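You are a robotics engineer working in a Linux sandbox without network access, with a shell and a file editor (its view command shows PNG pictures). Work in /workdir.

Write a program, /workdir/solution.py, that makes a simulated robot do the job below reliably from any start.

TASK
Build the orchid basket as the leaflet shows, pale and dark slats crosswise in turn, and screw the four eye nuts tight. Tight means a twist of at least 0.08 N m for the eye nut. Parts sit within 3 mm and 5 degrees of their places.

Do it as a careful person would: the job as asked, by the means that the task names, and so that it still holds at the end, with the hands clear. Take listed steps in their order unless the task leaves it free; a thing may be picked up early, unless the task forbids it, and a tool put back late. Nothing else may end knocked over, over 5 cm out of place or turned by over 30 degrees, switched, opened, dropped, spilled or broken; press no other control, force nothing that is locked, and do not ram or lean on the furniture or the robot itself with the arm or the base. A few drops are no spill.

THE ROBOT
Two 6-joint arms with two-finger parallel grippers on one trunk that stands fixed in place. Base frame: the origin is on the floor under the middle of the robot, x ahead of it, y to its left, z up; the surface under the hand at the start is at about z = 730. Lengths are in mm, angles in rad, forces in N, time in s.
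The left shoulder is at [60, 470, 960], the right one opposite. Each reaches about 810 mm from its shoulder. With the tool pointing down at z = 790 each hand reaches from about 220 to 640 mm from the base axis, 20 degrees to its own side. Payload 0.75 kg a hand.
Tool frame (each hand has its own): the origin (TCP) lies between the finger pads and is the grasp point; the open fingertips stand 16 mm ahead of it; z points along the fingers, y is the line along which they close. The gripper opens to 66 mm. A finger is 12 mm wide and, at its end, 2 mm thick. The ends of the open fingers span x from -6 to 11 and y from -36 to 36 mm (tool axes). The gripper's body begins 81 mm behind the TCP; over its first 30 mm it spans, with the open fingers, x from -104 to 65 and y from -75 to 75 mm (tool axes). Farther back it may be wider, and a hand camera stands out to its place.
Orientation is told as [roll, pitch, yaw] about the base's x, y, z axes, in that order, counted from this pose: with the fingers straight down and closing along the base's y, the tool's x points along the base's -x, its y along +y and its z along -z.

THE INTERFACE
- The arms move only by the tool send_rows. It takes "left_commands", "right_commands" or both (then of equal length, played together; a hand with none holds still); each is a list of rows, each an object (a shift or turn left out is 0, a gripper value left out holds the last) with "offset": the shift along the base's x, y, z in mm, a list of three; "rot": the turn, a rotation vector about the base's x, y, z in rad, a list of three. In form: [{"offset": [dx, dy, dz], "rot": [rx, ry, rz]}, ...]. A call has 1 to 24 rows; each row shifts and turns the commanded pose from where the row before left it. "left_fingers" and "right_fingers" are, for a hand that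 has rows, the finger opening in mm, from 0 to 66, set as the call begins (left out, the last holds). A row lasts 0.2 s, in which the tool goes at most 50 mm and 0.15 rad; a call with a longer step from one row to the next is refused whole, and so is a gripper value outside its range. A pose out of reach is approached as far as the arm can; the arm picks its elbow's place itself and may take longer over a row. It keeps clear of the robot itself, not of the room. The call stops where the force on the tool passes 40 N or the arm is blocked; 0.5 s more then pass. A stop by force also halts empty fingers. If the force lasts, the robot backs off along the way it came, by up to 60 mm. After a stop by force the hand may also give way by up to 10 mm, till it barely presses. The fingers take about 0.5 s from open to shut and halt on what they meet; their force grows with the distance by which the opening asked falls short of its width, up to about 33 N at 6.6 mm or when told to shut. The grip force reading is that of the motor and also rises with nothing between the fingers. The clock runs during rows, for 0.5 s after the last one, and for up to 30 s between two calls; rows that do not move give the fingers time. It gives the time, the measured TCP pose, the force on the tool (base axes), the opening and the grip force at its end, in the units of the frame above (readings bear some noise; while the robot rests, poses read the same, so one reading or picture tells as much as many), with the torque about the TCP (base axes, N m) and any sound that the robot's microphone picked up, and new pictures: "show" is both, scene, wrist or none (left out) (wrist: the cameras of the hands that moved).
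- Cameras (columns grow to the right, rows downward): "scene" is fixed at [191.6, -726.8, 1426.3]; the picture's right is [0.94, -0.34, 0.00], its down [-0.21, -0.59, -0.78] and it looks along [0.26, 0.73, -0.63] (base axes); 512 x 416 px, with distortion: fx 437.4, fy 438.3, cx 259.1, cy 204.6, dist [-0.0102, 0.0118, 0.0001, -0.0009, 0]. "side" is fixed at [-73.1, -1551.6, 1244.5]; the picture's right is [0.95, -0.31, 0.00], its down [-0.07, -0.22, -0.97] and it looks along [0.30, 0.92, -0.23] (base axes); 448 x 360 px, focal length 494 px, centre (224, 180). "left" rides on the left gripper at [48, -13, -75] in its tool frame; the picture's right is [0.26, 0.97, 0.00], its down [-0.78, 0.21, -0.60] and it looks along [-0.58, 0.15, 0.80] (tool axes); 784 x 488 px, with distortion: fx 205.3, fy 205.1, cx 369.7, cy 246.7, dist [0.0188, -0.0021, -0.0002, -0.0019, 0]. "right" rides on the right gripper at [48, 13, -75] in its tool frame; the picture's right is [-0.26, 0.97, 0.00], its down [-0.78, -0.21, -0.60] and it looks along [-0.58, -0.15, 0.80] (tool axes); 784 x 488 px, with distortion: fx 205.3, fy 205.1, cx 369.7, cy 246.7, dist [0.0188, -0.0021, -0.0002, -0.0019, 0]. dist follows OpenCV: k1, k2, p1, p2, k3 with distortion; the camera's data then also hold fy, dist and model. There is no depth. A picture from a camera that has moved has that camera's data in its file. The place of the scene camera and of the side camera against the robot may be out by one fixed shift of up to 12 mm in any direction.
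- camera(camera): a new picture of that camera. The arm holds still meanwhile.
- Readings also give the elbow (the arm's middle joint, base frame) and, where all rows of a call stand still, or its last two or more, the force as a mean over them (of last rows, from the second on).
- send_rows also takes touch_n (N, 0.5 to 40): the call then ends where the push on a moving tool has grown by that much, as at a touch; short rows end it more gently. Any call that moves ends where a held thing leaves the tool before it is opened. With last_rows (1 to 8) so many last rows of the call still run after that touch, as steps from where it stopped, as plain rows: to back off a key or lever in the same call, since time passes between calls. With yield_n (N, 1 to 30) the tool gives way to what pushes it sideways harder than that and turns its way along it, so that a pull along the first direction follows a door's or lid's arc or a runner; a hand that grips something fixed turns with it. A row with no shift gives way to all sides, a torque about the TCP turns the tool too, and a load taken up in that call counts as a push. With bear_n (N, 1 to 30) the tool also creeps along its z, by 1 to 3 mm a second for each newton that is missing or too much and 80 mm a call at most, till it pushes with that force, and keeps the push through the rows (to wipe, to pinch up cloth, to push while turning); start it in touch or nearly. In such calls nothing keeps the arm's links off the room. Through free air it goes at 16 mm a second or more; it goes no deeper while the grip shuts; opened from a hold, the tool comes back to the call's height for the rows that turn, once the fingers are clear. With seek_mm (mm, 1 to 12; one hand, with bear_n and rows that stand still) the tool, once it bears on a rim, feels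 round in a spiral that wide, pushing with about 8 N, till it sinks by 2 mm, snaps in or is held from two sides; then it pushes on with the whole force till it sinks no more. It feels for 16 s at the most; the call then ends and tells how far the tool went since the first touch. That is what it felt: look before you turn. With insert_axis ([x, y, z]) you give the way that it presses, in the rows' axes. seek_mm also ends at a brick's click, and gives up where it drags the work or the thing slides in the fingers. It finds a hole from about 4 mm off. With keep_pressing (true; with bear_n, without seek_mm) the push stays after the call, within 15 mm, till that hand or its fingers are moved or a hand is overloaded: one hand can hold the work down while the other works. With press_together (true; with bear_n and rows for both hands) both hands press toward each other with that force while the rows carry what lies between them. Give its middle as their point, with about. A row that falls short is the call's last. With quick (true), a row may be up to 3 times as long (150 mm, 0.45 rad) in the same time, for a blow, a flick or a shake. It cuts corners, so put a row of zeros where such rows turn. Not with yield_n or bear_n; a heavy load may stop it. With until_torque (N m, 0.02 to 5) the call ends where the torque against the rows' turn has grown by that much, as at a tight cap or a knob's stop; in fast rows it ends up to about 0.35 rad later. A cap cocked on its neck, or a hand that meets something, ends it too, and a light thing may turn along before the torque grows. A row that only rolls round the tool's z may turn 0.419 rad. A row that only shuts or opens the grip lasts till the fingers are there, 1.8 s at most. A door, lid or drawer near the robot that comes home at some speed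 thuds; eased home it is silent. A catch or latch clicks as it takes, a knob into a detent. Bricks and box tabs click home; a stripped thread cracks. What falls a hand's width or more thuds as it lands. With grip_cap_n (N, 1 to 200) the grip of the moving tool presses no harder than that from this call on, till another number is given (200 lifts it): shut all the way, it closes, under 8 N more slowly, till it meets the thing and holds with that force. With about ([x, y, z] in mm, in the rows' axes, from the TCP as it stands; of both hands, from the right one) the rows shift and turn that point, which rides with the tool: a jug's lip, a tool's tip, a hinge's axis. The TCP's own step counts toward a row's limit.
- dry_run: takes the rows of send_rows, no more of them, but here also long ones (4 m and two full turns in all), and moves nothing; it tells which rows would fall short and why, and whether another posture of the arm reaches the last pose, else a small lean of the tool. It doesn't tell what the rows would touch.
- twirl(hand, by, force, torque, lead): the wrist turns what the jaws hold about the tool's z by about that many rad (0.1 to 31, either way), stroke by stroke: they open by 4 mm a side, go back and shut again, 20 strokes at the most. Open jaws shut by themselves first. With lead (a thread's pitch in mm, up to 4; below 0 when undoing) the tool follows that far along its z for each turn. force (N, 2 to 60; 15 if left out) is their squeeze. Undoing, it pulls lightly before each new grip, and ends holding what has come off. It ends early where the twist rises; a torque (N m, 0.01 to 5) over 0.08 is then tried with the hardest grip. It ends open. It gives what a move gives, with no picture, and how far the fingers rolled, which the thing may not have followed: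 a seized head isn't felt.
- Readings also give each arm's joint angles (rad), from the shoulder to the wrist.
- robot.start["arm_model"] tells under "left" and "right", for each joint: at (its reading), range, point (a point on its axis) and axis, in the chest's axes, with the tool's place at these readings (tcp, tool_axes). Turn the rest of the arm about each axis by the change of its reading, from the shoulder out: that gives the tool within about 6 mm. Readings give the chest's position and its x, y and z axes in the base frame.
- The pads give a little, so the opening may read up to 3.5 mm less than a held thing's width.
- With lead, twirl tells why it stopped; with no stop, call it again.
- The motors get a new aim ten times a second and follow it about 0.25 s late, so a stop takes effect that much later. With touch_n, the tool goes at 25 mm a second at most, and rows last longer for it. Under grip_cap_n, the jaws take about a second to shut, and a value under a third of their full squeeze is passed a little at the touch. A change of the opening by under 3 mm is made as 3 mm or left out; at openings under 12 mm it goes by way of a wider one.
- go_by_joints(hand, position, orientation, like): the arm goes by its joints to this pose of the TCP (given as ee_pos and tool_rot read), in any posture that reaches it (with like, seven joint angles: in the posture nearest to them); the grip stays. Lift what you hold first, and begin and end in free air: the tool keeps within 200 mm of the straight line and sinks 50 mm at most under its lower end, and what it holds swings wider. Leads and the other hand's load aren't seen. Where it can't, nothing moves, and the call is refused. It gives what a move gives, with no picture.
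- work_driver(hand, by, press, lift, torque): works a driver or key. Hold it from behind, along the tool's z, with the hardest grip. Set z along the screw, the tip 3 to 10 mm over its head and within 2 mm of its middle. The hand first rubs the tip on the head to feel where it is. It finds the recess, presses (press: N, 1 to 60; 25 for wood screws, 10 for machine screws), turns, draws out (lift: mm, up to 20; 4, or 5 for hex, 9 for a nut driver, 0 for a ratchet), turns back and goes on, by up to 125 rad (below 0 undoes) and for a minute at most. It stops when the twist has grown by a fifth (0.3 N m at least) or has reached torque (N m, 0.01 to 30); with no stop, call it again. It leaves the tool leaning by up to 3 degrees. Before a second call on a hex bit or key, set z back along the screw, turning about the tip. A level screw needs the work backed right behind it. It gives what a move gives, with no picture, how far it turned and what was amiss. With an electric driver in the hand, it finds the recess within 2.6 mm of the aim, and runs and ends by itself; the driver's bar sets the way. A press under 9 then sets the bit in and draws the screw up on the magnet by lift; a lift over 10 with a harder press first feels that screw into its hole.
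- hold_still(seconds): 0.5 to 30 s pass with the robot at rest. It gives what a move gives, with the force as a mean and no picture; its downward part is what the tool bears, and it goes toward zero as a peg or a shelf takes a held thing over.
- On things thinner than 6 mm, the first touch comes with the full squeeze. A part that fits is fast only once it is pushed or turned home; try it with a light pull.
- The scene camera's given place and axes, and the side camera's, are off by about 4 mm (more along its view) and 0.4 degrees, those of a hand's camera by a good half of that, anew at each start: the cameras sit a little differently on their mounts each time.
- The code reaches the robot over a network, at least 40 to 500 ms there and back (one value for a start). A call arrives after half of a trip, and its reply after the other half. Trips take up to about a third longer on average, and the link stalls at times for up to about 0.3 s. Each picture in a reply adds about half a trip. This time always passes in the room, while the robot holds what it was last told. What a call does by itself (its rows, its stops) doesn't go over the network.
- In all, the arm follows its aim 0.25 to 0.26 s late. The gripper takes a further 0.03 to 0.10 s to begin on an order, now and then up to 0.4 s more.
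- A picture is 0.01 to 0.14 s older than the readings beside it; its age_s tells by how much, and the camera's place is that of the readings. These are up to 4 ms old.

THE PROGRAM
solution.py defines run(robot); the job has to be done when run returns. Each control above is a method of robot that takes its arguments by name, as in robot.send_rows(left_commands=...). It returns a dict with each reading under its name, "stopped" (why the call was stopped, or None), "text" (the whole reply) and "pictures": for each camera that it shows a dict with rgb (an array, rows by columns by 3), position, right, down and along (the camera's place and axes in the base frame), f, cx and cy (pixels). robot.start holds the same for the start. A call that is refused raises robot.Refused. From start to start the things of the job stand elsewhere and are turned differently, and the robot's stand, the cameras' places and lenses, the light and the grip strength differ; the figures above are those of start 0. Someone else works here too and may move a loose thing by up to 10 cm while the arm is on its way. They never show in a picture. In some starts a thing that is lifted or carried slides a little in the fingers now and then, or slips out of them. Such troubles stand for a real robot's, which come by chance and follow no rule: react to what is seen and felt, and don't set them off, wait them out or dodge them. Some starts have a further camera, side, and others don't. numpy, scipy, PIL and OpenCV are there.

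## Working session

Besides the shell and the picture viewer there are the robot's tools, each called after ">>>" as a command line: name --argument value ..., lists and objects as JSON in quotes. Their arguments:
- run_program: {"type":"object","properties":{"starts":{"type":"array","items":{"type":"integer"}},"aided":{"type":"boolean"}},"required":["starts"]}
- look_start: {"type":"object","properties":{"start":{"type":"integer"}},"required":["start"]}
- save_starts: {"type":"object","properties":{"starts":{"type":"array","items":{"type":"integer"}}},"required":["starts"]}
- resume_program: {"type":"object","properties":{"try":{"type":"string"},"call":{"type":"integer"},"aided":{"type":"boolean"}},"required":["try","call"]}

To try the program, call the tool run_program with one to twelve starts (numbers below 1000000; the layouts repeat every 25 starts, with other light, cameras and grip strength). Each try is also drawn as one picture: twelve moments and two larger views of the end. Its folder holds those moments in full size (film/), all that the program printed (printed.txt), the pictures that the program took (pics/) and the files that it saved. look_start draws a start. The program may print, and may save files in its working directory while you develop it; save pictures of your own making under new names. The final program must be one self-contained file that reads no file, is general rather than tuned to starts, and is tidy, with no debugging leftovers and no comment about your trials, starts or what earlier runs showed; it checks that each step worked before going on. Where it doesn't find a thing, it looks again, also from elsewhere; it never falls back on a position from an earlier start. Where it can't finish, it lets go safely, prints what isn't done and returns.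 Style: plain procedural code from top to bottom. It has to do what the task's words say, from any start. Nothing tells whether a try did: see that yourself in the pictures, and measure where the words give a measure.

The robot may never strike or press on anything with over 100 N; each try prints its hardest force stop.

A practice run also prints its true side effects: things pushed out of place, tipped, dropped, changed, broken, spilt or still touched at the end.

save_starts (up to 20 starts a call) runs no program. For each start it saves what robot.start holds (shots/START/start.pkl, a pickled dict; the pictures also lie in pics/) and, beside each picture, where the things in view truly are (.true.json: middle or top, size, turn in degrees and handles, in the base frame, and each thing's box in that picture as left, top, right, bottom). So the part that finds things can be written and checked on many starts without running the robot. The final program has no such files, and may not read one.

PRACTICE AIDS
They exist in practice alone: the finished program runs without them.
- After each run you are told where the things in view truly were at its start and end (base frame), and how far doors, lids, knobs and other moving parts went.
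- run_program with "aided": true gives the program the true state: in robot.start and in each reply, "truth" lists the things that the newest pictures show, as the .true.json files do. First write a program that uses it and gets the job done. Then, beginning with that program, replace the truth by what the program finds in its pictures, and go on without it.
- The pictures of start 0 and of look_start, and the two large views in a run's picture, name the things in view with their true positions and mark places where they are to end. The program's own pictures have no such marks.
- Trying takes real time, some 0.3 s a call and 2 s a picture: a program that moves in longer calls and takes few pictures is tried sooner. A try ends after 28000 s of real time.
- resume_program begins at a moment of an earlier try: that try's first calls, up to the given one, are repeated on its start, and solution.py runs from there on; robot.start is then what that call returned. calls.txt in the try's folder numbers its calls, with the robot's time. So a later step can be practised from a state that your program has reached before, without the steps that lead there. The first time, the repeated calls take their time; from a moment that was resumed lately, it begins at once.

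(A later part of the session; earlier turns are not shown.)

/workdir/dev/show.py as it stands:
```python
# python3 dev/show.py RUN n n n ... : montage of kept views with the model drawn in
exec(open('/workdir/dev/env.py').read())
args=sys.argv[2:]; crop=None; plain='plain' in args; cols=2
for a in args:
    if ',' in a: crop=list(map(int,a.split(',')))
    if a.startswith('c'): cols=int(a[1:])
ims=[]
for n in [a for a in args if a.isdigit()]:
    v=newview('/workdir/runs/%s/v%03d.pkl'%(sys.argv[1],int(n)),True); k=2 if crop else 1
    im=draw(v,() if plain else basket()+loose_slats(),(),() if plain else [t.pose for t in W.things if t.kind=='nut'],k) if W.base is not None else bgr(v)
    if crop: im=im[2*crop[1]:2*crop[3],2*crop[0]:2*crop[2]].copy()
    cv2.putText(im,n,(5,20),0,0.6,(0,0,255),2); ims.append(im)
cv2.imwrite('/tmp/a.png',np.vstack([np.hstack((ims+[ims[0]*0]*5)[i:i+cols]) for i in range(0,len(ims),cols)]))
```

```bash
cd /workdir; cat src/p3_see.py
```

```text
# ---------------------------------------------------------------- the parts

MAT = np.array([167., 428])
SLAT = np.array([90., 8, 7])
HOLE, HOLE_RADIUS, PIN_TOP, ROD_TOP = 72., 3., 22., 119.
TIE = np.array([6., 64, 3])
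COLLAR_RADIUS, COLLAR_HEIGHT, RING_CENTRE, RING_RADIUS, RING_WIRE = 8.1, 10., 21., 10.5, 2.9
NUT_DROOP = np.arctan2(COLLAR_RADIUS - RING_WIRE, RING_CENTRE + RING_RADIUS - COLLAR_HEIGHT)


def block(kind, pose, half=SLAT, holes=True):
    return SimpleNamespace(kind=kind, pose=pose, half=half, holes=holes)


def moved(T, blocks):
    return [block(b.kind, T @ b.pose, b.half, b.holes) for b in blocks]


BASE = ([block('dark', shift(0, y, 7), holes=False) for y in (-HOLE, HOLE)]
        + [block('dark', shift(x, 0, TIE[2]), TIE, False) for x in (-48, 48)])
LAYERS = [[block('pale', lying(x, 0, 21, np.pi / 2)) for x in (-24, 24)]] + [
    [block('dark', shift(0, side, 21 + 14 * n)) if n % 2 else block('pale', lying(side, 0, 21 + 14 * n, np.pi / 2))
     for side in (-HOLE, HOLE)] for n in range(7)]
SEATS = sum(LAYERS, [])
RODS = np.array([[x, y, 0] for x in (-HOLE, HOLE) for y in (-HOLE, HOLE)])


def nut_beads():
    """The eye nut as balls (x, y, z, radius): origin under its collar, ring in the x-z plane."""
    a = np.linspace(0, 2 * np.pi, 40, endpoint=False)
    c, s, one = np.cos(a), np.sin(a), np.ones(40)
    ring = np.c_[RING_RADIUS * c, 0 * c, RING_CENTRE + RING_RADIUS * s, RING_WIRE * one]
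    rims = [np.c_[(COLLAR_RADIUS - 1.5) * c, (COLLAR_RADIUS - 1.5) * s, z * one, 1.5 * one]
            for z in (1.5, COLLAR_HEIGHT - 1.5)]
    core = np.c_[(COLLAR_RADIUS - 4.5) * c, (COLLAR_RADIUS - 4.5) * s, COLLAR_HEIGHT / 2 * one, 4.5 * one][::3]
    return np.concatenate([ring, core] + rims)


def nut_lying(x, y, yaw):
    """The collar's open end is at x, y; the ring lies toward yaw."""
    return (lying(x, y, MAT_Z + COLLAR_RADIUS * np.cos(NUT_DROOP) + COLLAR_HEIGHT * np.sin(NUT_DROOP), yaw)
            @ rot(y=np.pi / 2 + NUT_DROOP) @ rot(z=np.pi / 2))


def standing(nut_pose):
    return nut_pose[2, 2] > 0.9


def on_side(slat_pose):
    return abs(slat_pose[2, 1]) > abs(slat_pose[2, 2])


def resting(thing):
    """The pose in which the thing would rest on the bare mat where it is."""
    T = thing.pose
    if thing.kind == 'nut':
        return T
    quarters = round(np.arctan2(T[2, 1], T[2, 2]) / (np.pi / 2))
    height = 0 if thing.kind == 'base' else SLAT[2 - quarters % 2]
    return lying(T[0, 3], T[1, 3], MAT_Z + height, yaw_of(T)) @ rot(x=quarters * np.pi / 2)


def is_propped(thing):
    """Tells whether a thing lies on others."""
    ends = [[x, y, 0] for x in (-SLAT[0], SLAT[0]) for y in ((-HOLE, HOLE) if thing.kind == 'base' else (0,))]
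    return (apply(thing.pose, ends) - apply(resting(thing), ends))[:, 2].max() > 5


def base_thing():
    return SimpleNamespace(kind='base', pose=W.base)


def basket():
    return moved(W.base, BASE + W.built)


def loose_slats(but=None):
    return [block(t.kind, t.pose) for t in W.things if t.kind != 'nut' and t is not but]


# ---------------------------------------------------------------- fitting parts to pictures

def share_of(view, kind):
    """How far each pixel has the colour of this kind of thing, from 0 to 1."""
    def ramp(value, low, high):
        return np.clip((value - low) / (high - low), 0, 1)

    dark = ramp(view.red - 0.75 * view.yellow, 0.02, 0.1) * ramp(view.red, 0.05, 0.13)
    brass = ramp(view.yellow - 1.6 * view.red, 0.15, 0.27) * ramp(view.yellow, 0.12, 0.42) * ramp(view.image[..., 2], 165, 135)
    pale = ramp(view.yellow, 0.13, 0.21) * (1 - dark) * (1 - brass)
    return {'dark': dark, 'nut': brass, 'pale': pale}[kind]


def cast_rays(eye, ways, blocks):
    """For each ray the kind of the first block that it meets, and after how many times its length."""
    nearest, kinds = np.full(len(ways), np.inf), np.full(len(ways), 'none')
    for b in blocks:
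        start, local = apply(inv(b.pose), eye), ways @ b.pose[:3, :3] + 1e-12
        one, other = (-b.half - start) / local, (b.half - start) / local
        enter, leave = np.minimum(one, other).max(1), np.maximum(one, other).min(1)
        hit = (enter < leave) & (enter > 0) & (enter < nearest)
        nearest[hit], kinds[hit] = enter[hit], b.kind
    return kinds, nearest


def outline(b, eye):
    """Points on the block's edges as seen from the eye: where, the edge's way, a way into the block, and the sort.

    Sort 0 is the outline, 1 the rim of a hole, 2 the crease between the top and a side."""
    seen_from, found = apply(inv(b.pose), eye), []
    upward = np.abs(b.pose[2, :3]).argmax()
    for axis in range(3):
        i, j = (axis + 1) % 3, (axis + 2) % 3
        along = np.linspace(2.5 - b.half[axis], b.half[axis] - 2.5, max(2, int(b.half[axis] / 2.5)) + 2 * (axis == 1))
        for si, sj in ((-1, -1), (-1, 1), (1, -1), (1, 1)):
            faces = int(si * seen_from[i] > b.half[i]) + int(sj * seen_from[j] > b.half[j])
            rows = np.zeros((len(along), 10))
            rows[:, [i, j, 3 + axis, 6 + i, 6 + j]] = si * b.half[i], sj * b.half[j], 1, -si, -sj
            rows[:, axis] = along
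            if faces == 1:
                found.append(rows)
            elif faces == 2 and axis != upward:
                other = i + j - upward
                rows[:, [6 + upward, 9]] = 0, 2
                if (abs(seen_from[other]) - b.half[other]) > 0.25 * abs(seen_from[upward]):
                    found.append(rows)
    if b.holes:
        a = np.arange(16) * np.pi / 8
        out, face = np.c_[np.cos(a), np.sin(a), 0 * a], np.sign(seen_from[2]) * b.half[2]
        found += [np.c_[out * HOLE_RADIUS + [x, 0, face], -out[:, 1], out[:, 0], 0 * a, out, 1 + 0 * a] for x in (-HOLE, HOLE)]
    rows = np.concatenate(found)
    return apply(b.pose, rows[:, :3]), rows[:, 3:6] @ b.pose[:3, :3].T, rows[:, 6:9] @ b.pose[:3, :3].T, rows[:, 9]


def visible_edges(view, blocks, others):
    """Edge points of the blocks that the picture should show, each with the colour mix that drops across it."""
    eye = view.pose[:3, 3]
    outlines = [outline(b, eye) for b in blocks]
    points, along, inward, sort = (np.concatenate(x) for x in zip(*outlines))
    kinds = np.concatenate([[b.kind] * len(o[0]) for b, o in zip(blocks, outlines)])
    pixels, ray = project(view, points), points - eye
    out = np.cross(along, ray)
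    out *= (-np.sign((out * inward).sum(1)) / (norm(out) + 1e-9))[:, None]
    out /= (norm(project(view, points + 0.1 * out) - pixels) * 10 + 1e-9)[:, None]
    height, width = view.free.shape
    good = ((sample(view.free, pixels) > 0.99) & (norm(ray) < 430) & (ray @ view.pose[:3, 2] > 15)
            & (np.abs(pixels - [width / 2, height / 2]) < [width / 2 - 5, height / 2 - 5]).all(1))
    points, along, sort, kinds, ray, out = (x[good] for x in (points, along, sort, kinds, ray, out))
    scene = blocks + others
    good = cast_rays(eye, ray, scene)[1] > 1 - 1 / norm(ray)
    inner, near, far = (cast_rays(eye, ray + step * out, scene)[0] for step in (-2.5, 0.5, 2.5))
    good &= (inner == kinds) & (near == far) & ((near == kinds) == (sort > 0)) | (sort == 1)
    mixes = np.array([[1, 0, -0.8], [1, 0, 0], [0, -0.5, -0.5], [0, 1, 0]])
    mix = mixes[np.select([sort == 1, sort == 2, kinds == 'dark', near == 'dark'], [0, 1, 2, 3], 0)]
    return SimpleNamespace(points=points[good], along=along[good], out=out[good], mix=mix[good],
                           hole=sort[good] == 1, crease=sort[good] == 2)


def seek_edges(view, edges, motion, reach):
    """Looks across each outline point, moved so, for the real edge; gives it, the way out, and whether it is there."""
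    points = apply(motion, edges.points)
    pixels = project(view, points)
    along = project(view, points + 0.2 * edges.along) - pixels
    along /= norm(along)[:, None] + 1e-9
    out = np.c_[-along[:, 1], along[:, 0]]
    out *= np.sign(((project(view, points + edges.out) - pixels) * out).sum(1))[:, None]
    steps = np.arange(-reach - 2, reach + 2.1, 0.5)
    line = pixels[:, None] + steps[:, None] * out[:, None]
    sideways = (along * ~edges.hole[:, None])[:, None]
    profile = (sum(sample(view.image, line + k * sideways) for k in (-1.5, 0, 1.5)) / 3 * edges.mix[:, None]).sum(2)
    drop, steps = profile[:, :-4] - profile[:, 4:], steps[2:-2]
    peak = (drop[:, 1:-1] >= drop[:, :-2]) & (drop[:, 1:-1] >= drop[:, 2:])
    k = (drop[:, 1:-1] * peak * np.exp(-0.8 * (steps[1:-1] / reach) ** 2)).argmax(1) + 1
    before, top, after = (drop[np.arange(len(k)), k + d] for d in (-1, 0, 1))
    offset = steps[k] + np.clip(0.25 * (before - after) / np.minimum(before - 2 * top + after, -1e-6), -0.5, 0.5)
    found = pixels + out * offset[:, None]
    there = (top > 7) & (top >= before) & (top >= after) & (sample(view.free, found + 2 * out) > 0.5)
    return found, out, there, offset


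def nudged(T, x, axes, centre=(0, 0, 0)):
    """T shifted by x[:3] and turned about this point of it by x[3:], both along these axes."""
    frame = axes.copy()
    frame[:3, 3] = apply(T, centre)
    return frame @ shift(*x[:3]) @ rot(*x[3:]) @ inv(frame) @ T


ON_MAT = np.array([20, 20, 0.1, 0.001, 0.001, 0.2])
ASLANT = np.array([20, 20, 15, 0.03, 0.2, 0.2])
ANYHOW = np.array([20, 20, 15, 0.2, 0.2, 0.2])
NEAR, FAR = (8, 5, 3, 2, 2), (16, 12, 8, 5, 3, 2, 2)
UNSEEN = 0.45


def fit_blocks(views, T, blocks, others, spread=ON_MAT, reaches=NEAR, axes=np.eye(4)):
    """Moves the blocks as one from pose T onto the pictures' edges, as far as they are free along these axes.

    Gives the pose and the shares of the outline and of the holes' rims that are met; hidden holes count as half met."""
    x = np.zeros(6)
    for step, reach in enumerate(reaches):
        now = nudged(T, x * spread, axes)
        if step in (0, len(reaches) - 2):
            drawn, all_edges = now, [(view, visible_edges(view, moved(now, blocks), others)) for view in views]
        data, hits, holes = [], [], []
        for view, edges in all_edges:
            if len(edges.points):
                found, out, there, offset = seek_edges(view, edges, now @ inv(drawn), reach)
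                hits += list((there & (np.abs(offset) < 1))[~edges.crease])
                holes += list((there & (np.abs(offset) < 1.3))[edges.hole])
                there &= ~(edges.hole | edges.crease) | (reach <= 5)
                data.append((view, apply(inv(drawn), edges.points[there]), found[there], out[there]))
        if sum(len(d[1]) for d in data) < 12:
            return T, 0., 0.
        scale = max(0.5, reach / 4)

        def misfit(x):
            pose = nudged(T, x * spread, axes)
            gaps = np.concatenate([((project(view, apply(pose, points)) - found) * out).sum(1)
                                   for view, points, found, out in data]) / scale
            return np.r_[np.sign(gaps) * np.sqrt(np.log1p(gaps ** 2)), x]

        x = least_squares(misfit, x, max_nfev=8).x
    return nudged(T, x * spread, axes), np.mean(hits), np.mean(holes) if len(holes) > 5 else UNSEEN


def fit_basket_around(views, T, pivot, others, spread):
    """The best fit of the basket from poses around T, shifted and turned about the pivot."""
    guesses = [shift(*pivot) @ lying(x, y, 0, turn) @ shift(*-pivot) @ T
               for x, y, turn in product((0, -14, 14), (0, -14, 14), (0, -0.12, 0.12))]
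    return max((fit_blocks(views, guess, BASE + W.built, others, spread) for guess in guesses), key=lambda fit: fit[1])


def fit_slat_near(view, guesses, kind, others, spread, axes=np.eye(4)):
    """The best fit of a slat from these poses, by its outline and its holes; the earlier poses are the likelier."""
    fits = []
    for guess in guesses:
        fits.append(fit_blocks([view], guess, [block(kind, shift())], others, spread, NEAR, axes))
        if min(fits[-1][1:]) > 0.7:
            break
    print('  fits', np.array([f[1:] for f in fits]).ravel())  #D
    return fits[np.argmax([met + holes - 0.015 * n for n, (_, met, holes) in enumerate(fits)])]


def nut_patch(view, T, others, size=30):
    """The rays around a nut at T that nothing hides, and how much brass each shows."""
    eye, centre = view.pose[:3, 3], apply(T, [0, 0, 20])
    ahead = (centre - eye) / norm(centre - eye)
    across = np.cross(ahead, view.pose[:3, 1])
    across /= norm(across)
    a, b = (g.reshape(-1, 1) for g in np.meshgrid(*[np.arange(-size, size + 0.1, size / 30)] * 2))
    points = (centre + a * across + b * np.cross(ahead, across))[np.hypot(a, b)[:, 0] <= size]
    pixels, ways = project(view, points), points - eye
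    clear = (sample(view.free, pixels) > 0.99) & (cast_rays(eye, ways, others)[1] > 1) & (ahead @ view.pose[:3, 2] > 0.2)
    return eye, (ways / norm(ways)[:, None])[clear], sample(share_of(view, 'nut'), pixels)[clear]


def nut_cover(T, eye, ways, blur):
    """How far a nut at T covers each ray."""
    beads = nut_beads()
    centres = apply(T, beads[:, :3]) - eye
    gap = (np.sqrt(np.maximum((centres ** 2).sum(1) - (ways @ centres.T) ** 2, 0)) - beads[:, 3]).min(1)
    return 0.5 - 0.5 * np.tanh(gap / blur)


def fit_nut(patches, T, spread, blurs=(2., 0.7), axes=np.eye(4)):
    """Moves a nut from pose T onto the brass, as far as it is free along these axes; gives the pose and their overlap."""
    brass = np.concatenate([patch[2] for patch in patches])
    if brass.sum() < 30:
        return T, 0.

    def pose(x):
        return nudged(T, x * spread, axes, (0, 0, 18))

    def cover(x, blur):
        return np.concatenate([nut_cover(pose(x), eye, ways, blur) for eye, ways, _ in patches])

    x = np.zeros(6)
    for blur in blurs:
        x = least_squares(lambda x: np.r_[cover(x, blur) - brass, x], x, max_nfev=8).x
    drawn = cover(x, blurs[-1])
    return pose(x), np.minimum(drawn, brass).sum() / np.maximum(drawn, brass).sum()


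NUT_ON_MAT = np.array([10, 10, 0.3, 0.01, 0.01, 1.])


def find_nut(views, x, y, others):
    """The pose of a nut that lies or stands near x, y, and how well it fits."""
    spot = np.array([x, y, MAT_Z + 8])
    patches = [nut_patch(view, shift(x, y, MAT_Z - 8), others, 36) for view in sorted(views, key=lambda v: norm(v.pose[:3, 3] - spot))]
    patches = [patch for patch in patches if len(patch[1]) > 1400][:3]
    if not patches:
        return shift(*spot), 0.
    rough = [(eye, ways[::5], brass[::5]) for eye, ways, brass in patches]
    yaws = np.arange(6) * np.pi / 3
    guesses = [nut_lying(x - 19 * np.cos(a), y - 19 * np.sin(a), a) for a in yaws] + [lying(x, y, MAT_Z, a) for a in yaws[:3]]
    best = max((fit_nut(rough, T, NUT_ON_MAT, (3., 1.)) for T in guesses), key=lambda fit: fit[1])
    return fit_nut(patches, best[0], NUT_ON_MAT, (0.7,))


def find_nut_on(views, rod):
    """The pose of a nut on this rod, and how well it fits."""
    T = W.base @ shift(*RODS[rod][:2], ROD_TOP - 4.5)
    patches = [patch for patch in (nut_patch(view, T, [], 24) for view in nearest_views(views, T, 3)) if len(patch[1]) > 1000]
    if not patches:
        return T, 0.
    spread = np.array([1, 1, 4, 0.02, 0.02, 1])
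    rough = [(eye, ways[::4], brass[::4]) for eye, ways, brass in patches]
    best = max((fit_nut(rough, T @ rot(z=yaw), spread, (3., 1.)) for yaw in np.arange(4) * np.pi / 4), key=lambda fit: fit[1])
    return fit_nut(patches, T @ rot(z=yaw_of(inv(T) @ best[0])), spread)


# ---------------------------------------------------------------- finding parts

def top_view(views, kind, top, bottom, hidden_by=()):
    """A map, in cells of 2 mm, of where this colour fills the heights from bottom to top."""
    total, weights = 0, 0.01
    upper, lower = map_points(top, 2), map_points(bottom, 2)
    for view in views:
        share, high, low = share_of(view, kind), project(view, upper), project(view, lower)
        weight = (sample(view.free, high) * sample(view.free, low) > 0.99) * np.exp(-2 * slant(view, upper) ** 2)
        seen = weight > 0.02
        weight[seen] *= cast_rays(view.pose[:3, 3], upper[seen] - view.pose[:3, 3], hidden_by)[1] > 1
        total, weights = total + np.minimum(sample(share, high), sample(share, low)) * weight * seen, weights + weight * seen
    return (total / weights).astype(np.float32)


def matches(chart, blocks, least):
    """Places (x, y, yaw) where the map shows these blocks' footprint, best first."""
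    cells = np.moveaxis(np.mgrid[-130:131:2, -130:131:2, :1][..., 0], 0, -1)
    best, turned = np.zeros(chart.shape), np.zeros(chart.shape)
    for yaw in np.arange(90) * np.pi / 90:
        gap = np.min([(np.abs(apply(inv(rot(z=yaw) @ b.pose), cells))[..., :2] - b.half[:2]).max(-1) for b in blocks], 0)
        inside, around = gap < -1, (gap > 1.5) & (gap < 6)
        score = cv2.filter2D(chart, -1, (inside / inside.sum() - around / around.sum()).astype(np.float32))
        turned[score > best] = yaw
        best = np.maximum(best, score)
    peaks = np.argwhere((best > least) & (best == cv2.dilate(best, np.ones((7, 7)))))
    return [(*(2 * p + MAP_CORNER), turned[tuple(p)]) for p in sorted(peaks, key=lambda p: -best[tuple(p)])]


def nearest_views(views, T, count=5):
    def worth(view):
        points = apply(T, [[-80, 0, 0], [0, 0, 0], [80, 0, 0]])
        return (sample(view.free, project(view, points)) / norm(points - view.pose[:3, 3]) ** 2).sum()
    return sorted(views, key=worth)[-count:]


def overlaps(T, blocks):
    """Tells whether most of a slat at T lies within these blocks."""
    points = apply(T, np.outer(np.linspace(-85, 85, 18), [1, 0, 0]))
    inside = sum((np.abs(apply(inv(b.pose), points)) < b.half + 3).all(1) for b in blocks)
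    return np.mean(inside > 0) > 0.15


def find_basket(views):
    """Sets W.base from the topmost whole layer's footprint, or from where the basket was."""
    level = BASE + W.built[:len(W.built) // 2 * 2]
    top = max(b.pose[2, 3] for b in level)
    level = BASE if top < 10 else [b for b in level if b.pose[2, 3] == top]
    chart = top_view(views, level[0].kind, MAT_Z + top + 6, MAT_Z + top - 5)
    former = 0 if W.base is None else yaw_of(W.base)
    guesses = [lying(x, y, MAT_Z, former + wrap(yaw - former, np.pi)) for x, y, yaw in matches(chart, level, 0.1)[:6]]
    if W.base is not None:
        guesses.append(resting(base_thing()))
    met = 0
    for spread in (ON_MAT, ANYHOW)[:1 if W.built else 2]:
        if guesses and met < 0.8:
            T = max((fit_blocks(nearest_views(views, T), T, BASE + W.built, [], spread, FAR) for T in guesses), key=lambda fit: fit[1])[0]
            T, met, _ = fit_basket_around(nearest_views(views, T), T, T[:3, 3], [], spread)
            print('basket', T[:3, 3], T[2, :3], met)  #D
    if met < 0.7 - 0.01 * len(W.built):
        raise Trouble('the base is not to be seen')
    W.base = T
    if not is_propped(base_thing()):
        W.base = resting(base_thing())


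def find_slat(views, kind, T):
    """A slat that lies about so, flat or on its side, on the mat or on other things, with a score for its fit."""
    views, others, found = nearest_views(views, T), basket() + loose_slats(), []
    slat, axes = [block(kind, shift())], rot(z=yaw_of(T))
    for guess, spread, reaches in ((lying(*T[:2, 3], MAT_Z + SLAT[2], yaw_of(T)), ON_MAT, NEAR[1:]), (T, ASLANT, FAR[1:])):
        pose, met, holes = fit_blocks(views, guess, slat, others, spread, reaches, axes)
        if holes < 0.25:
            (pose, met, _), holes = fit_blocks(views, shift(z=1) @ pose @ rot(x=np.pi / 2), slat, others, spread, NEAR[1:], axes), UNSEEN
        found.append(SimpleNamespace(kind=kind, pose=pose, score=met + holes - 0.15 * len(found)))
        if met + holes > 1.6:
            break
    slat = max(found, key=lambda thing: thing.score)
    print(kind, slat.pose[:3, 3], round(yaw_of(slat.pose), 2), slat.pose[2, :3], np.array([t.score for t in found]))  #D
    if not is_propped(slat):
        slat.pose = resting(slat)
    return slat


def stray_slat(views, kind):
    """A rough pose for a slat of this kind, from the colour that no known part accounts for."""
    known = [block(b.kind, b.pose, b.half + 2) for b in basket() + loose_slats()]
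    points = np.stack([map_points(MAT_Z + z, 5) for z in range(8, 135, 6)], 2)
    colours = [sample(share_of(view, kind) * view.free, project(view, points)) > 0.5 for view in views]
    chosen = (sum(colours) > 1) & (np.abs(apply(inv(W.mat), points))[..., :2] < MAT + 30).all(-1)
    points, votes = points[chosen], 0
    for view, coloured in zip(views, colours):
        eye, seen = view.pose[:3, 3], sample(view.free, project(view, points)) > 0.99
        kinds, depth = cast_rays(eye, points - eye, known)
        votes = votes + (seen & (depth > 1) & (slant(view, points) < 1.5)) * np.where(coloured[chosen], kinds != kind, -2)
    points = points[votes > 1]
    if len(points) < 20:
        return None
    pairs = points[np.random.default_rng(0).integers(len(points), size=(400, 2))]
    near = [norm(np.cross(points - a, b - a)) < 10 * norm(b - a) for a, b in pairs if 40 < norm(b - a) < 190]
    points = points[max(near, key=np.sum, default=slice(None))]
    way = np.linalg.svd(points - points.mean(0), full_matrices=False)[2][0]
    middle = points.mean(0) + way * np.percentile((points - points.mean(0)) @ way, [2, 98]).mean()
    return lying(*middle, np.arctan2(way[1], way[0])) @ rot(y=-np.arcsin(way[2]))


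def find_things(views):
    """Sets W.things to the loose slats and nuts in these views."""
    W.things, built = [], basket()

    def admit(slat):
        rivals = [t for t in W.things if overlaps(slat.pose, [block(t.kind, t.pose)])]
        if slat.score > max([1] + [t.score for t in rivals]) and not overlaps(slat.pose, built):
            W.things = [t for t in W.things if not any(t is rival for rival in rivals)] + [slat]

    for kind in ('pale', 'dark'):
        chart = top_view(views, kind, MAT_Z + 13, MAT_Z + 2, built[4:])
        for x, y, yaw in matches(chart, [block(kind, shift())], 0.35):
            if not overlaps(lying(x, y, MAT_Z + SLAT[2], yaw), built + loose_slats()):
                admit(find_slat(views, kind, lying(x, y, MAT_Z + 2 * SLAT[2], yaw)))
    for kind in ('pale', 'dark'):
        wanted = sum(seat.kind == kind for seat in SEATS[len(W.built):])
        for _ in range(wanted - sum(t.kind == kind and t.score > 1.1 for t in W.things)):
            T = stray_slat(views, kind)
            print('stray', T if T is None else np.r_[T[:3, 3], T[:3, 0]])  #D
            if T is not None:
                admit(find_slat(views, kind, T))
        surplus = sorted((t for t in W.things if t.kind == kind), key=lambda t: -t.score)[wanted:]
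        W.things = [t for t in W.things if not any(t is other for other in surplus)]
    chart = cv2.GaussianBlur(top_view(views, 'nut', MAT_Z + 8, MAT_Z + 8, built[4:]), (0, 0), 6)
    for peak in np.argwhere((chart > 0.12) & (chart == cv2.dilate(chart, np.ones((15, 15))))):
        T, met = find_nut(views, *(2 * peak + MAP_CORNER), built + loose_slats())
        print('nut', T[:3, 3], T[:3, 2], round(met, 2), chart[tuple(peak)])  #D
        if met > 0.4 and all(norm(t.pose[:3, 3] - T[:3, 3]) > 8 for t in W.things):
            W.things.append(SimpleNamespace(kind='nut', pose=T))


def find_mat(views):
    """Sets W.mat to the pose at which the mat's outline takes in the most of its colour."""
    points, total, weights = map_points(MAT_Z, 2), 0, 0.01
    for view in views:
        pixels = project(view, points)
        weight = (sample(view.free, pixels) > 0.99) * np.exp(-2 * slant(view, points) ** 2)
        total, weights = total + sample(is_mat(view), pixels) * weight, weights + weight
    cells, middles, best = points[total / weights > 0.5], np.arange(-200, 700), 0
    for yaw in np.arange(-0.2, 0.2, 0.004):
        turned, middle = apply(rot(z=-yaw), cells)[:, :2], []
        for row, half in zip(np.sort(turned, 0).T, MAT):
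            counts = np.searchsorted(row, middles + half) - np.searchsorted(row, middles - half)
            middle.append(middles[counts.argmax()])
        count = (np.abs(turned - middle) < MAT).all(1).sum()
        if count > best:
            best, W.mat = count, rot(z=yaw) @ shift(*middle, MAT_Z)
    if best < 15000:
        raise Trouble('the mat is not to be seen')
```

```bash
cd /workdir; cat dev/recheck.py; for s in 64 65 71 73 74 75; do echo "--- $s"; sed -n '/== recheck/,$p' runs/030_start$s/log.txt | grep -E "recheck| step|Done|TROUBLE" | cut -c1-140; done
```

```text
_clear_hands = clear_hands
def clear_hands():
    try:
        for rod in list(W.tight):
            print('== recheck', rod)
            view = look('left', *route('left', over_rod(rod, 67, -1.5)), fingers=40)
            pull_tight(rod, view)
            set_fingers('left', 40)
            go('left', over_rod(rod, 67, read_joints('left')[5]), speed=20)
    except Trouble as e:
        print('recheck trouble', e)
    return _clear_hands()
--- 64
== recheck 3
 step 48.16 (array([ 2.1, -2.3, 13.1]), array([0.32, 0.15, 0.29]), 5.6, 25.0) yaw 0.0
 step 48.31 (array([-0.3, -1.2,  9.6]), array([0.29, 0.02, 0.34]), 5.6, 25.1) yaw -0.004
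== recheck 1
 step 47.58 (array([ 3.4, -1.2, 14.2]), array([0.3 , 0.2 , 0.22]), 5.6, 25.1) yaw 0.0
 step 47.73 (array([ 2.7, -1.5, 13.3]), array([0.34, 0.16, 0.32]), 5.6, 25.0) yaw -0.003
== recheck 2
 step 47.43 (array([-0.6,  0.4, 13.2]), array([ 0.16, -0.04,  0.38]), 5.6, 25.6) yaw 0.0
 step 47.58 (array([-0.3, -0.7, 12.4]), array([0.29, 0.06, 0.39]), 6.0, 24.9) yaw -0.008
== recheck 0
 step 47.43 (array([-1. ,  3.1, 12.4]), array([0.23, 0.21, 0.35]), 5.6, 24.9) yaw 0.0
 step 47.57 (array([-2. ,  2.2, 13.6]), array([0.31, 0.11, 0.37]), 5.6, 25.0) yaw -0.001
Done: the basket is built and its four eye nuts are tight.
--- 65
== recheck 3
 step 47.72 (array([-0.9,  1. , 13. ]), array([ 0.02, -0.06,  0.25]), 5.5, 32.8) yaw 0.0
 step 47.87 (array([ 2.3, -0.4, 11.1]), array([0.19, 0.2 , 0.31]), 5.5, 32.8) yaw -0.13
== recheck 1
 step 48.17 (array([-3. , -0.4, 12. ]), array([0.25, 0.23, 0.32]), 5.3, 33.1) yaw 0.0
 step 48.31 (array([-0.5, -1.2, 10.9]), array([0.3 , 0.32, 0.39]), 5.5, 32.7) yaw -0.011
== recheck 2
 step 47.72 (array([-4.1,  2.2, 21.7]), array([0.22, 0.35, 0.38]), 5.5, 33.0) yaw 0.0
 step 47.86 (array([-3.9,  0.7, 20.1]), array([0.3 , 0.25, 0.4 ]), 5.5, 33.2) yaw -0.0
== recheck 0
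 step 48.02 (array([-3.4, -0.7, 17.5]), array([0.11, 0.34, 0.4 ]), 5.5, 32.3) yaw 0.0
 step 48.17 (array([-0.7,  1. , 18.8]), array([0.1 , 0.38, 0.53]), 5.5, 33.0) yaw -0.002
Done: the basket is built and its four eye nuts are tight.
--- 71
== recheck 3
 step 47.89 (array([ 4. , -1.7, 14.3]), array([0.13, 0.08, 0.26]), 5.2, 32.6) yaw 0.0
 step 48.03 (array([-0.4,  0.7,  9.3]), array([-0.21, -0.11,  0.32]), 5.2, 32.9) yaw -0.006
== recheck 1
 step 47.75 (array([ 4.7,  0.2, 12.9]), array([0.14, 0.24, 0.3 ]), 5.2, 33.3) yaw 0.0
 step 47.89 (array([-1.4,  0.6, 10. ]), array([-0.13, -0.19,  0.33]), 5.5, 32.1) yaw -0.026
== recheck 0
 step 48.02 (array([-2.6,  0.6, 18.2]), array([0.3 , 0.16, 0.34]), 5.2, 33.3) yaw 0.0
 step 48.16 (array([-6.2,  0.3, 15.2]), array([ 0.14, -0.2 ,  0.41]), 5.5, 33.2) yaw -0.006
== recheck 2
 step 47.59 (array([-3.2,  1. , 21.2]), array([0.39, 0.16, 0.36]), 5.5, 32.9) yaw 0.0
 step 47.74 (array([-3.4,  1.3, 21.4]), array([0.12, 0.09, 0.47]), 5.5, 33.5) yaw 0.0
Done: the basket is built and its four eye nuts are tight.
--- 73
== recheck 3
 step 47.88 (array([ 0.9,  0. , 13. ]), array([0.25, 0.29, 0.27]), 5.3, 33.5) yaw 0.0
 step 48.03 (array([ 1. , -0.6, 11.8]), array([0.27, 0.23, 0.28]), 5.3, 33.1) yaw -0.011
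== recheck 1
 step 48.47 (array([ 4. , -1.6, 15.7]), array([0.07, 0.32, 0.35]), 5.3, 33.0) yaw 0.0
 step 48.61 (array([-3.6,  0.2, 11.1]), array([ 0.02, -0.38,  0.35]), 5.5, 33.0) yaw -0.01
== recheck 2
 step 47.87 (array([-0.5,  1. , 19.1]), array([0.21, 0.3 , 0.39]), 5.3, 33.5) yaw 0.0
 step 48.01 (array([-1.5,  1.5, 18.4]), array([0.23, 0.31, 0.44]), 5.5, 32.6) yaw 0.001
== recheck 0
 step 48.32 (array([-2.5,  0.7, 18.8]), array([0.12, 0.29, 0.35]), 5.3, 32.9) yaw 0.0
 step 48.47 (array([-1.8, -1.2, 18.9]), array([0.26, 0.35, 0.42]), 5.5, 32.9) yaw -0.001
Done: the basket is built and its four eye nuts are tight.
--- 74
== recheck 3
 step 47.58 (array([ 3. , -2.3, 14.9]), array([0.34, 0.24, 0.31]), 5.6, 22.7) yaw 0.0
 step 47.73 (array([ 1.8, -2.9, 15. ]), array([0.3 , 0.22, 0.28]), 5.6, 22.9) yaw -0.02
== recheck 1
 step 47.59 (array([-3.1,  1.8, 12.2]), array([ 0.  , -0.41,  0.34]), 5.6, 23.0) yaw 0.0
 step 47.74 (array([-1.1, -0.2, 10.4]), array([ 0.25, -0.04,  0.36]), 5.6, 23.0) yaw -0.05
== recheck 2
 step 46.99 (array([-1.7,  1. , 15.5]), array([0.28, 0.24, 0.27]), 5.6, 22.9) yaw 0.0
 step 47.14 (array([-2.9,  0.3, 13.8]), array([ 0.02, -0.23,  0.24]), 5.6, 23.1) yaw -0.012
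== recheck 0
 step 47.89 (array([-1.3,  2.1, 18. ]), array([0.06, 0.25, 0.39]), 5.6, 23.2) yaw 0.0
 step 48.04 (array([-1.2,  2.2, 18.9]), array([0.13, 0.29, 0.43]), 5.6, 23.0) yaw -0.001
Done: the basket is built and its four eye nuts are tight.
--- 75
== recheck 3
 step 48.32 (array([-2.6,  1.5, 11.4]), array([0.31, 0.21, 0.33]), 5.5, 24.6) yaw 0.0
 step 48.47 (array([-0.2, -1.1, 13.1]), array([0.39, 0.16, 0.33]), 5.6, 25.2) yaw -0.003
== recheck 1
 step 48.17 (array([-2.6,  0.9, 12.3]), array([ 0.18, -0.09,  0.34]), 5.6, 25.0) yaw 0.0
 step 48.32 (array([-1.2, -0.4, 10.4]), array([0.26, 0.17, 0.36]), 5.7, 25.1) yaw -0.062
== recheck 2
 step 47.29 (array([-1.8,  2.4, 17. ]), array([0.3 , 0.23, 0.26]), 5.3, 25.2) yaw 0.0
 step 47.44 (array([-3.1,  0.6, 17.9]), array([0.27, 0.13, 0.28]), 5.5, 24.9) yaw -0.012
== recheck 0
 step 48.19 (array([-3.4,  0.2, 21.3]), array([0.22, 0.35, 0.36]), 5.6, 24.3) yaw 0.0
 step 48.33 (array([-6.7, -1.2, 13.1]), array([ 0.05, -0.06,  0.37]), 5.7, 25.1) yaw -0.004
Done: the basket is built and its four eye nuts are tight.
```

```bash
cd /workdir; grep -nE "TROUBLE|MISS|STOP|== (start nut|tighten)|nut on|^rod|SOUND" runs/030_start69/log.txt | cut -c1-170 | head -120
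```

```text
661:STOP 448 stopped in row 8 (left hand): the held thing left the tool; the commanded pose is now the measured one
662:TROUBLE a move was stopped 448 
965:== start nut 3
983:== tighten 3
987:nut on 3 [ 1.39  0.16 -3.75] [0.   0.01 1.  ] -0.61 0.91 turned 5.3
994:nut on 3 [ 0.51  0.38 -2.03] [-0.01  0.    1.  ] 0.06 0.87 turned 7.8
1000:nut on 3 [ 0.33  0.32 -2.19] [-0.01  0.    1.  ] 0.05 0.88 turned 11.0
1006:nut on 3 [ 0.24  0.34 -2.39] [-0.01 -0.    1.  ] 0.12 0.88 turned 14.2
1012:nut on 3 [ 0.23 -0.28 -3.19] [-0.01 -0.    1.  ] 0.07 0.88 turned 17.4
1018:nut on 3 [ 0.16 -0.1  -3.2 ] [-0.01 -0.01  1.  ] 0.11 0.88 turned 20.6
1024:nut on 3 [ 0.32 -0.39 -3.89] [-0.01 -0.    1.  ] 0.08 0.88 turned 23.9
1030:nut on 3 [ 0.38 -0.5  -4.35] [-0.01 -0.    1.  ] 0.07 0.87 turned 27.1
1036:nut on 3 [ 0.01 -0.38 -4.6 ] [-0.01 -0.    1.  ] 0.03 0.87 turned 30.4
1042:nut on 3 [ 0.05 -0.32 -4.93] [-0.01 -0.01  1.  ] 0.07 0.88 turned 33.6
1048:nut on 3 [-0.03 -0.43 -5.03] [-0.01 -0.01  1.  ] -3.07 0.89 turned 36.8
1054:nut on 3 [ 0.2  -0.41 -5.6 ] [-0.01 -0.    1.  ] 0.04 0.87 turned 40.0
1060:nut on 3 [-0.16 -0.42 -5.85] [-0.01 -0.    1.  ] 0.05 0.89 turned 43.3
1066:nut on 3 [-0.12  0.07 -5.28] [-0.01  0.01  1.  ] -1.08 0.87 turned 44.5
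1119:nut on 3 [-0.58 -0.4  -6.71] [-0.    0.01  1.  ] -0.3 0.88 turned 46.9
1146:nut on 3 [-0.89  0.   -4.65] [-0.01  0.01  1.  ] -1.21 0.86 turned 47.9
1175:== start nut 1
1194:== tighten 1
1198:nut on 1 [ 0.88 -0.1  -3.93] [-0.    0.02  1.  ] -0.38 0.9 turned 5.3
1204:nut on 1 [ 0.01  0.36 -2.  ] [-0.01 -0.    1.  ] -2.84 0.87 turned 7.8
1211:nut on 1 [-0.05  0.37 -2.32] [-0.01 -0.01  1.  ] 0.3 0.87 turned 11.0
1217:nut on 1 [-0.12  0.27 -2.41] [-0.01 -0.01  1.  ] 0.32 0.87 turned 14.2
1224:nut on 1 [-0.34  0.33 -2.65] [-0.   -0.01  1.  ] 0.33 0.87 turned 17.4
1231:nut on 1 [-0.26  0.38 -3.23] [-0.01 -0.01  1.  ] 0.34 0.86 turned 20.6
1237:nut on 1 [-0.36  0.26 -3.37] [-0.01 -0.01  1.  ] 0.32 0.87 turned 23.9
1243:nut on 1 [-0.26  0.3  -3.98] [-0.01 -0.01  1.  ] 0.32 0.85 turned 27.1
1250:nut on 1 [-0.56  0.24 -3.98] [-0.   -0.01  1.  ] 0.32 0.88 turned 30.3
1256:nut on 1 [-0.27  0.36 -4.73] [-0.01 -0.01  1.  ] 0.31 0.87 turned 33.6
1262:nut on 1 [-0.42  0.34 -4.85] [-0.01 -0.01  1.  ] 0.32 0.86 turned 36.8
1268:nut on 1 [-0.42  0.16 -5.3 ] [-0.01 -0.01  1.  ] -2.82 0.85 turned 40.0
1274:nut on 1 [-0.48  0.25 -5.69] [-0.01 -0.01  1.  ] 0.3 0.87 turned 43.3
1280:nut on 1 [-0.14  0.52 -5.76] [-0.  0.  1.] -0.79 0.87 turned 44.5
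1336:nut on 1 [-0.27 -0.   -6.25] [-0.01  0.    1.  ] -0.11 0.88 turned 47.0
1360:nut on 1 [-0.47  0.5  -5.48] [0. 0. 1.] -0.88 0.86 turned 47.9
1407:== start nut 2
1427:== tighten 2
1431:nut on 2 [-0.3  -0.41 -3.26] [0.03 0.02 1.  ] -0.88 0.9 turned 5.3
1437:nut on 2 [-0.61  0.13 -1.48] [-0.    0.01  1.  ] -0.25 0.87 turned 7.8
1443:nut on 2 [-3.18 -0.01  2.86] [ 0.03 -0.01  1.  ] -0.51 0.63 turned 10.9
1449:nut on 2 [-4.31  0.18  5.36] [ 0.04 -0.03  1.  ] -0.54 0.57 turned 13.8
1450:TROUBLE a nut is not on its rod 1114 
1484:rod 0 0.05883850638166828
1485:rod 2 0.8691007041299541
1487:== tighten 2
1491:nut on 2 [-4.16  1.2   8.67] [0.04 0.02 1.  ] -0.48 0.66 turned 13.8
1492:TROUBLE a nut is not on its rod 1140 
1526:rod 0 0.11920904176258368
1527:rod 2 0.8684185653234574
1529:== tighten 2
1533:nut on 2 [-5.4   1.67 11.87] [0.06 0.01 1.  ] -0.53 0.61 turned 13.8
1534:TROUBLE a nut is not on its rod 1166 
1568:rod 0 0.11399821600243845
1569:rod 2 0.8723383485871035
1571:== tighten 2
1575:nut on 2 [-4.78  1.9  11.22] [ 0.02 -0.05  1.  ] -0.09 0.6 turned 13.8
1576:TROUBLE a nut is not on its rod 1192 
1610:rod 0 0.11833916301428694
1611:rod 2 0.8769140248129903
1613:== tighten 2
1617:nut on 2 [-5.38  1.67 12.06] [0.06 0.02 1.  ] -0.52 0.63 turned 13.8
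1618:TROUBLE a nut is not on its rod 1218 
1652:rod 0 0.0428108424624936
1653:rod 2 0.8603859909463343
1655:== tighten 2
1659:nut on 2 [-3.9   1.18  8.33] [0.04 0.02 1.  ] -0.46 0.67 turned 13.8
1660:TROUBLE a nut is not on its rod 1244 
1694:rod 0 0.11732580802851522
1695:rod 2 0.855652185017478
1697:== tighten 2
1701:nut on 2 [-4.74  1.94 10.68] [ 0.03 -0.05  1.  ] -0.09 0.6 turned 13.8
1702:TROUBLE a nut is not on its rod 1270 
1736:rod 0 0.11397247244728433
1737:rod 2 0.8663067261902391
1739:== tighten 2
1743:nut on 2 [-5.46  1.56 14.13] [0.06 0.02 1.  ] -0.51 0.62 turned 13.8
1744:TROUBLE a nut is not on its rod 1296 
1778:rod 0 0.09052405627614009
1779:rod 2 0.8656587153130024
1781:== tighten 2
1785:nut on 2 [-4.54  1.36  9.55] [0.04 0.02 1.  ] -0.48 0.64 turned 13.8
1786:TROUBLE a nut is not on its rod 1322 
1820:rod 0 0.1080916419504385
1821:rod 2 0.8430662272406326
1823:== tighten 2
1827:nut on 2 [-5.32  1.54 13.23] [0.06 0.02 1.  ] -0.51 0.63 turned 13.8
1828:TROUBLE a nut is not on its rod 1348 
1862:rod 0 0.09707380307777194
1863:rod 2 0.8674202907356475
1865:== tighten 2
1869:nut on 2 [-5.18  1.49 11.52] [0.06 0.02 1.  ] -0.51 0.63 turned 13.8
1870:TROUBLE a nut is not on its rod 1374 
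1904:rod 0 0.08721535338060914
1905:rod 2 0.8639044143708366
1907:== tighten 2
1911:nut on 2 [-4.98  1.35 11.66] [0.06 0.02 1.  ] -0.52 0.64 turned 13.8
1912:TROUBLE a nut is not on its rod 1400 
1917:nut on 3 [-0.39  0.02 -8.63] [ 0.02 -0.01  1.  ] -1.37 0.91 turned 47.9
1933:nut on 1 [-0.1   0.72 -8.49] [ 0.01 -0.01  1.  ] -1.09 0.89 turned 47.9
```

```bash
cd /workdir; sed -n '1405,1535p' runs/030_start69/log.txt | grep -v "  go \|  settle" | cut -c1-190
```

```text
closed [-2.19  2.09 -1.74] [ 0.9  -1.15  1.85  0.26  6.38  1.84] (array([-2.7,  2.3,  6.2]), array([-0.05, -0.16,  0.07]), 15.5, 33.4)
== start nut 2
[v267 call 1074 t=1779 cpu=125]
held nut [ -0.05  -0.4    0.01 -32.56   2.45 -40.68] 0.88 (array([-3.9,  8.2, -0.6]), array([-0.18, -0.17, -0.04]), 15.5, 33.9)
sight base [355.34 216.45 738.72] [-0.61 -0.38  0.15  1.86 -1.05  2.75] 0.88
nut gap [ 2.15 12.08 25.3 ] [-0.03  0.    1.  ]
lag 1.4823998780564125 [ 0.7 -1.8 12.8]
[v268 call 1084 t=1788 cpu=126]
held nut [ -0.83  -0.65   0.03 -53.72  27.26 -49.48] 0.87 (array([ 0.7, -1.8, 12.8]), array([0.31, 0.22, 0.04]), 15.5, 32.8)
sight base [355.06 216.3  738.77] [ 0.2  -0.25  0.05  0.66  1.12  2.72] 0.75
nut gap [-0.14  0.1  -2.42] [-0.04  0.04  1.  ]
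[v269 call 1086 t=1793 cpu=126]
[v270 call 1088 t=1795 cpu=126]
pull [-1.67  1.76  2.71] [-0.19 -0.32  0.44] (array([-0.8,  4.4, -8.5]), array([-0.3 ,  0.  ,  0.01]), 15.5, 33.8)
== tighten 2
[v271 call 1093 t=1809 cpu=126]
sight base [355.13 213.04 738.35] [  3.19   0.68  -0.41  -2.36  -1.24 -30.9 ] 0.74
nut on 2 [-0.3  -0.41 -3.26] [0.03 0.02 1.  ] -0.88 0.9 turned 5.3
straddle [  -1.92    1.01  -44.5     4.19  -10.34 -382.18]
 turn 7.77 (array([-2.4,  5.3,  2. ]), array([-0.23, -0.11,  0.04]), 9.6, 1.0) True
[v272 call 1100 t=1820 cpu=126]
sight base [354.78 213.4  738.84] [-0.27 -0.42  0.49  0.12 -0.27  3.01] 0.77
nut on 2 [-0.61  0.13 -1.48] [-0.    0.01  1.  ] -0.25 0.87 turned 7.8
straddle [ 1.17  0.42  3.1  -4.09  3.29 11.28]
 turn 10.89 (array([0.6, 1.3, 2.5]), array([ 0.06, -0.05,  0.03]), 9.6, 0.9) True
[v273 call 1107 t=1832 cpu=127]
sight base [354.65 213.72 738.87] [-0.29 -0.19  0.03 -0.02 -0.11  1.12] 0.64
nut on 2 [-3.18 -0.01  2.86] [ 0.03 -0.01  1.  ] -0.51 0.63 turned 10.9
straddle [   1.42    0.16    3.52   -3.49    4.88 -261.76]
 turn 13.76 (array([ 2.7, -2.8,  3.2]), array([0.21, 0.13, 0.08]), 10.0, 1.1) True
[v274 call 1114 t=1843 cpu=127]
sight base [354.26 213.77 738.77] [ 0.04 -0.39 -0.11  0.61  0.87  0.66] 0.59
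nut on 2 [-4.31  0.18  5.36] [ 0.04 -0.03  1.  ] -0.54 0.57 turned 13.8
TROUBLE a nut is not on its rod 1114 
[v275 call 1120 t=1857 cpu=128]
[v276 call 1121 t=1862 cpu=128]
[v277 call 1122 t=1865 cpu=128]
[v278 call 1124 t=1871 cpu=128]
[v279 call 1126 t=1879 cpu=128]
[v280 call 1127 t=1884 cpu=128]
[v281 call 1128 t=1887 cpu=128]
[v282 call 1130 t=1893 cpu=128]
[v283 call 1131 t=1897 cpu=128]
[v284 call 1132 t=1900 cpu=129]
[v285 call 1134 t=1906 cpu=129]
[v286 call 1136 t=1915 cpu=129]
[v287 call 1137 t=1919 cpu=129]
[v288 call 1138 t=1922 cpu=129]
basket [354.5  212.48 739.14] [ 0. -0.  1.] 0.7485681557846506
rod 0 0.05883850638166828
rod 2 0.8691007041299541
nut [ 351.95 -350.7   749.15] [-0.28  0.93 -0.23] 0.91 0.38600037
== tighten 2
[v289 call 1140 t=1952 cpu=154]
sight base [354.84 213.19 738.69] [-0.76  0.18 -0.31 -1.64  0.31 -0.65] 0.6
nut on 2 [-4.16  1.2   8.67] [0.04 0.02 1.  ] -0.48 0.66 turned 13.8
TROUBLE a nut is not on its rod 1140 
[v290 call 1146 t=1966 cpu=154]
[v291 call 1147 t=1970 cpu=154]
[v292 call 1148 t=1973 cpu=154]
[v293 call 1150 t=1979 cpu=154]
[v294 call 1152 t=1988 cpu=154]
[v295 call 1153 t=1992 cpu=155]
[v296 call 1154 t=1995 cpu=155]
[v297 call 1156 t=2001 cpu=155]
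[v298 call 1157 t=2006 cpu=155]
[v299 call 1158 t=2008 cpu=155]
[v300 call 1160 t=2015 cpu=155]
[v301 call 1162 t=2023 cpu=155]
[v302 call 1163 t=2028 cpu=155]
[v303 call 1164 t=2030 cpu=155]
basket [354.58 212.46 739.06] [-0. -0.  1.] 0.7364902506963789
rod 0 0.11920904176258368
rod 2 0.8684185653234574
nut [ 352.25 -350.89  749.32] [-0.28  0.93 -0.23] 0.91 0.38534838
== tighten 2
[v304 call 1166 t=2062 cpu=182]
sight base [354.77 213.45 738.38] [-1.01 -0.03 -0.62 -1.83 -0.04 -0.23] 0.6
nut on 2 [-5.4   1.67 11.87] [0.06 0.01 1.  ] -0.53 0.61 turned 13.8
TROUBLE a nut is not on its rod 1166 
```

```bash
cd /workdir; python3 dev/show.py runs/030_start69 272 273 274 289
```

```text
Traceback (most recent call last):
  File "/workdir/dev/show.py", line 9, in <module>
    v=newview('/workdir/runs/%s/v%03d.pkl'%(sys.argv[1],int(n)),True); k=2 if crop else 1
  File "<string>", line 13, in newview
FileNotFoundError: [Errno 2] No such file or directory: '/workdir/runs/runs/030_start69/v272.pkl'
```

View /tmp/a.png

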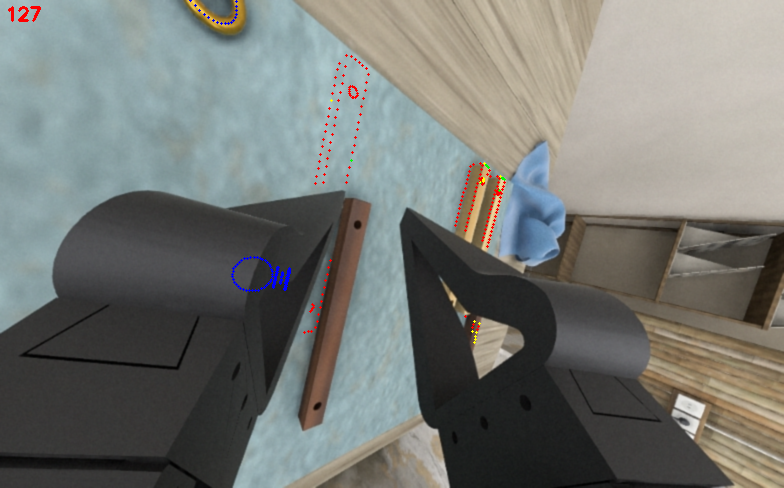

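```bash
cd /workdir; python3 dev/show.py 030_start69 272 273 274 289
```

```text
(no output)
```

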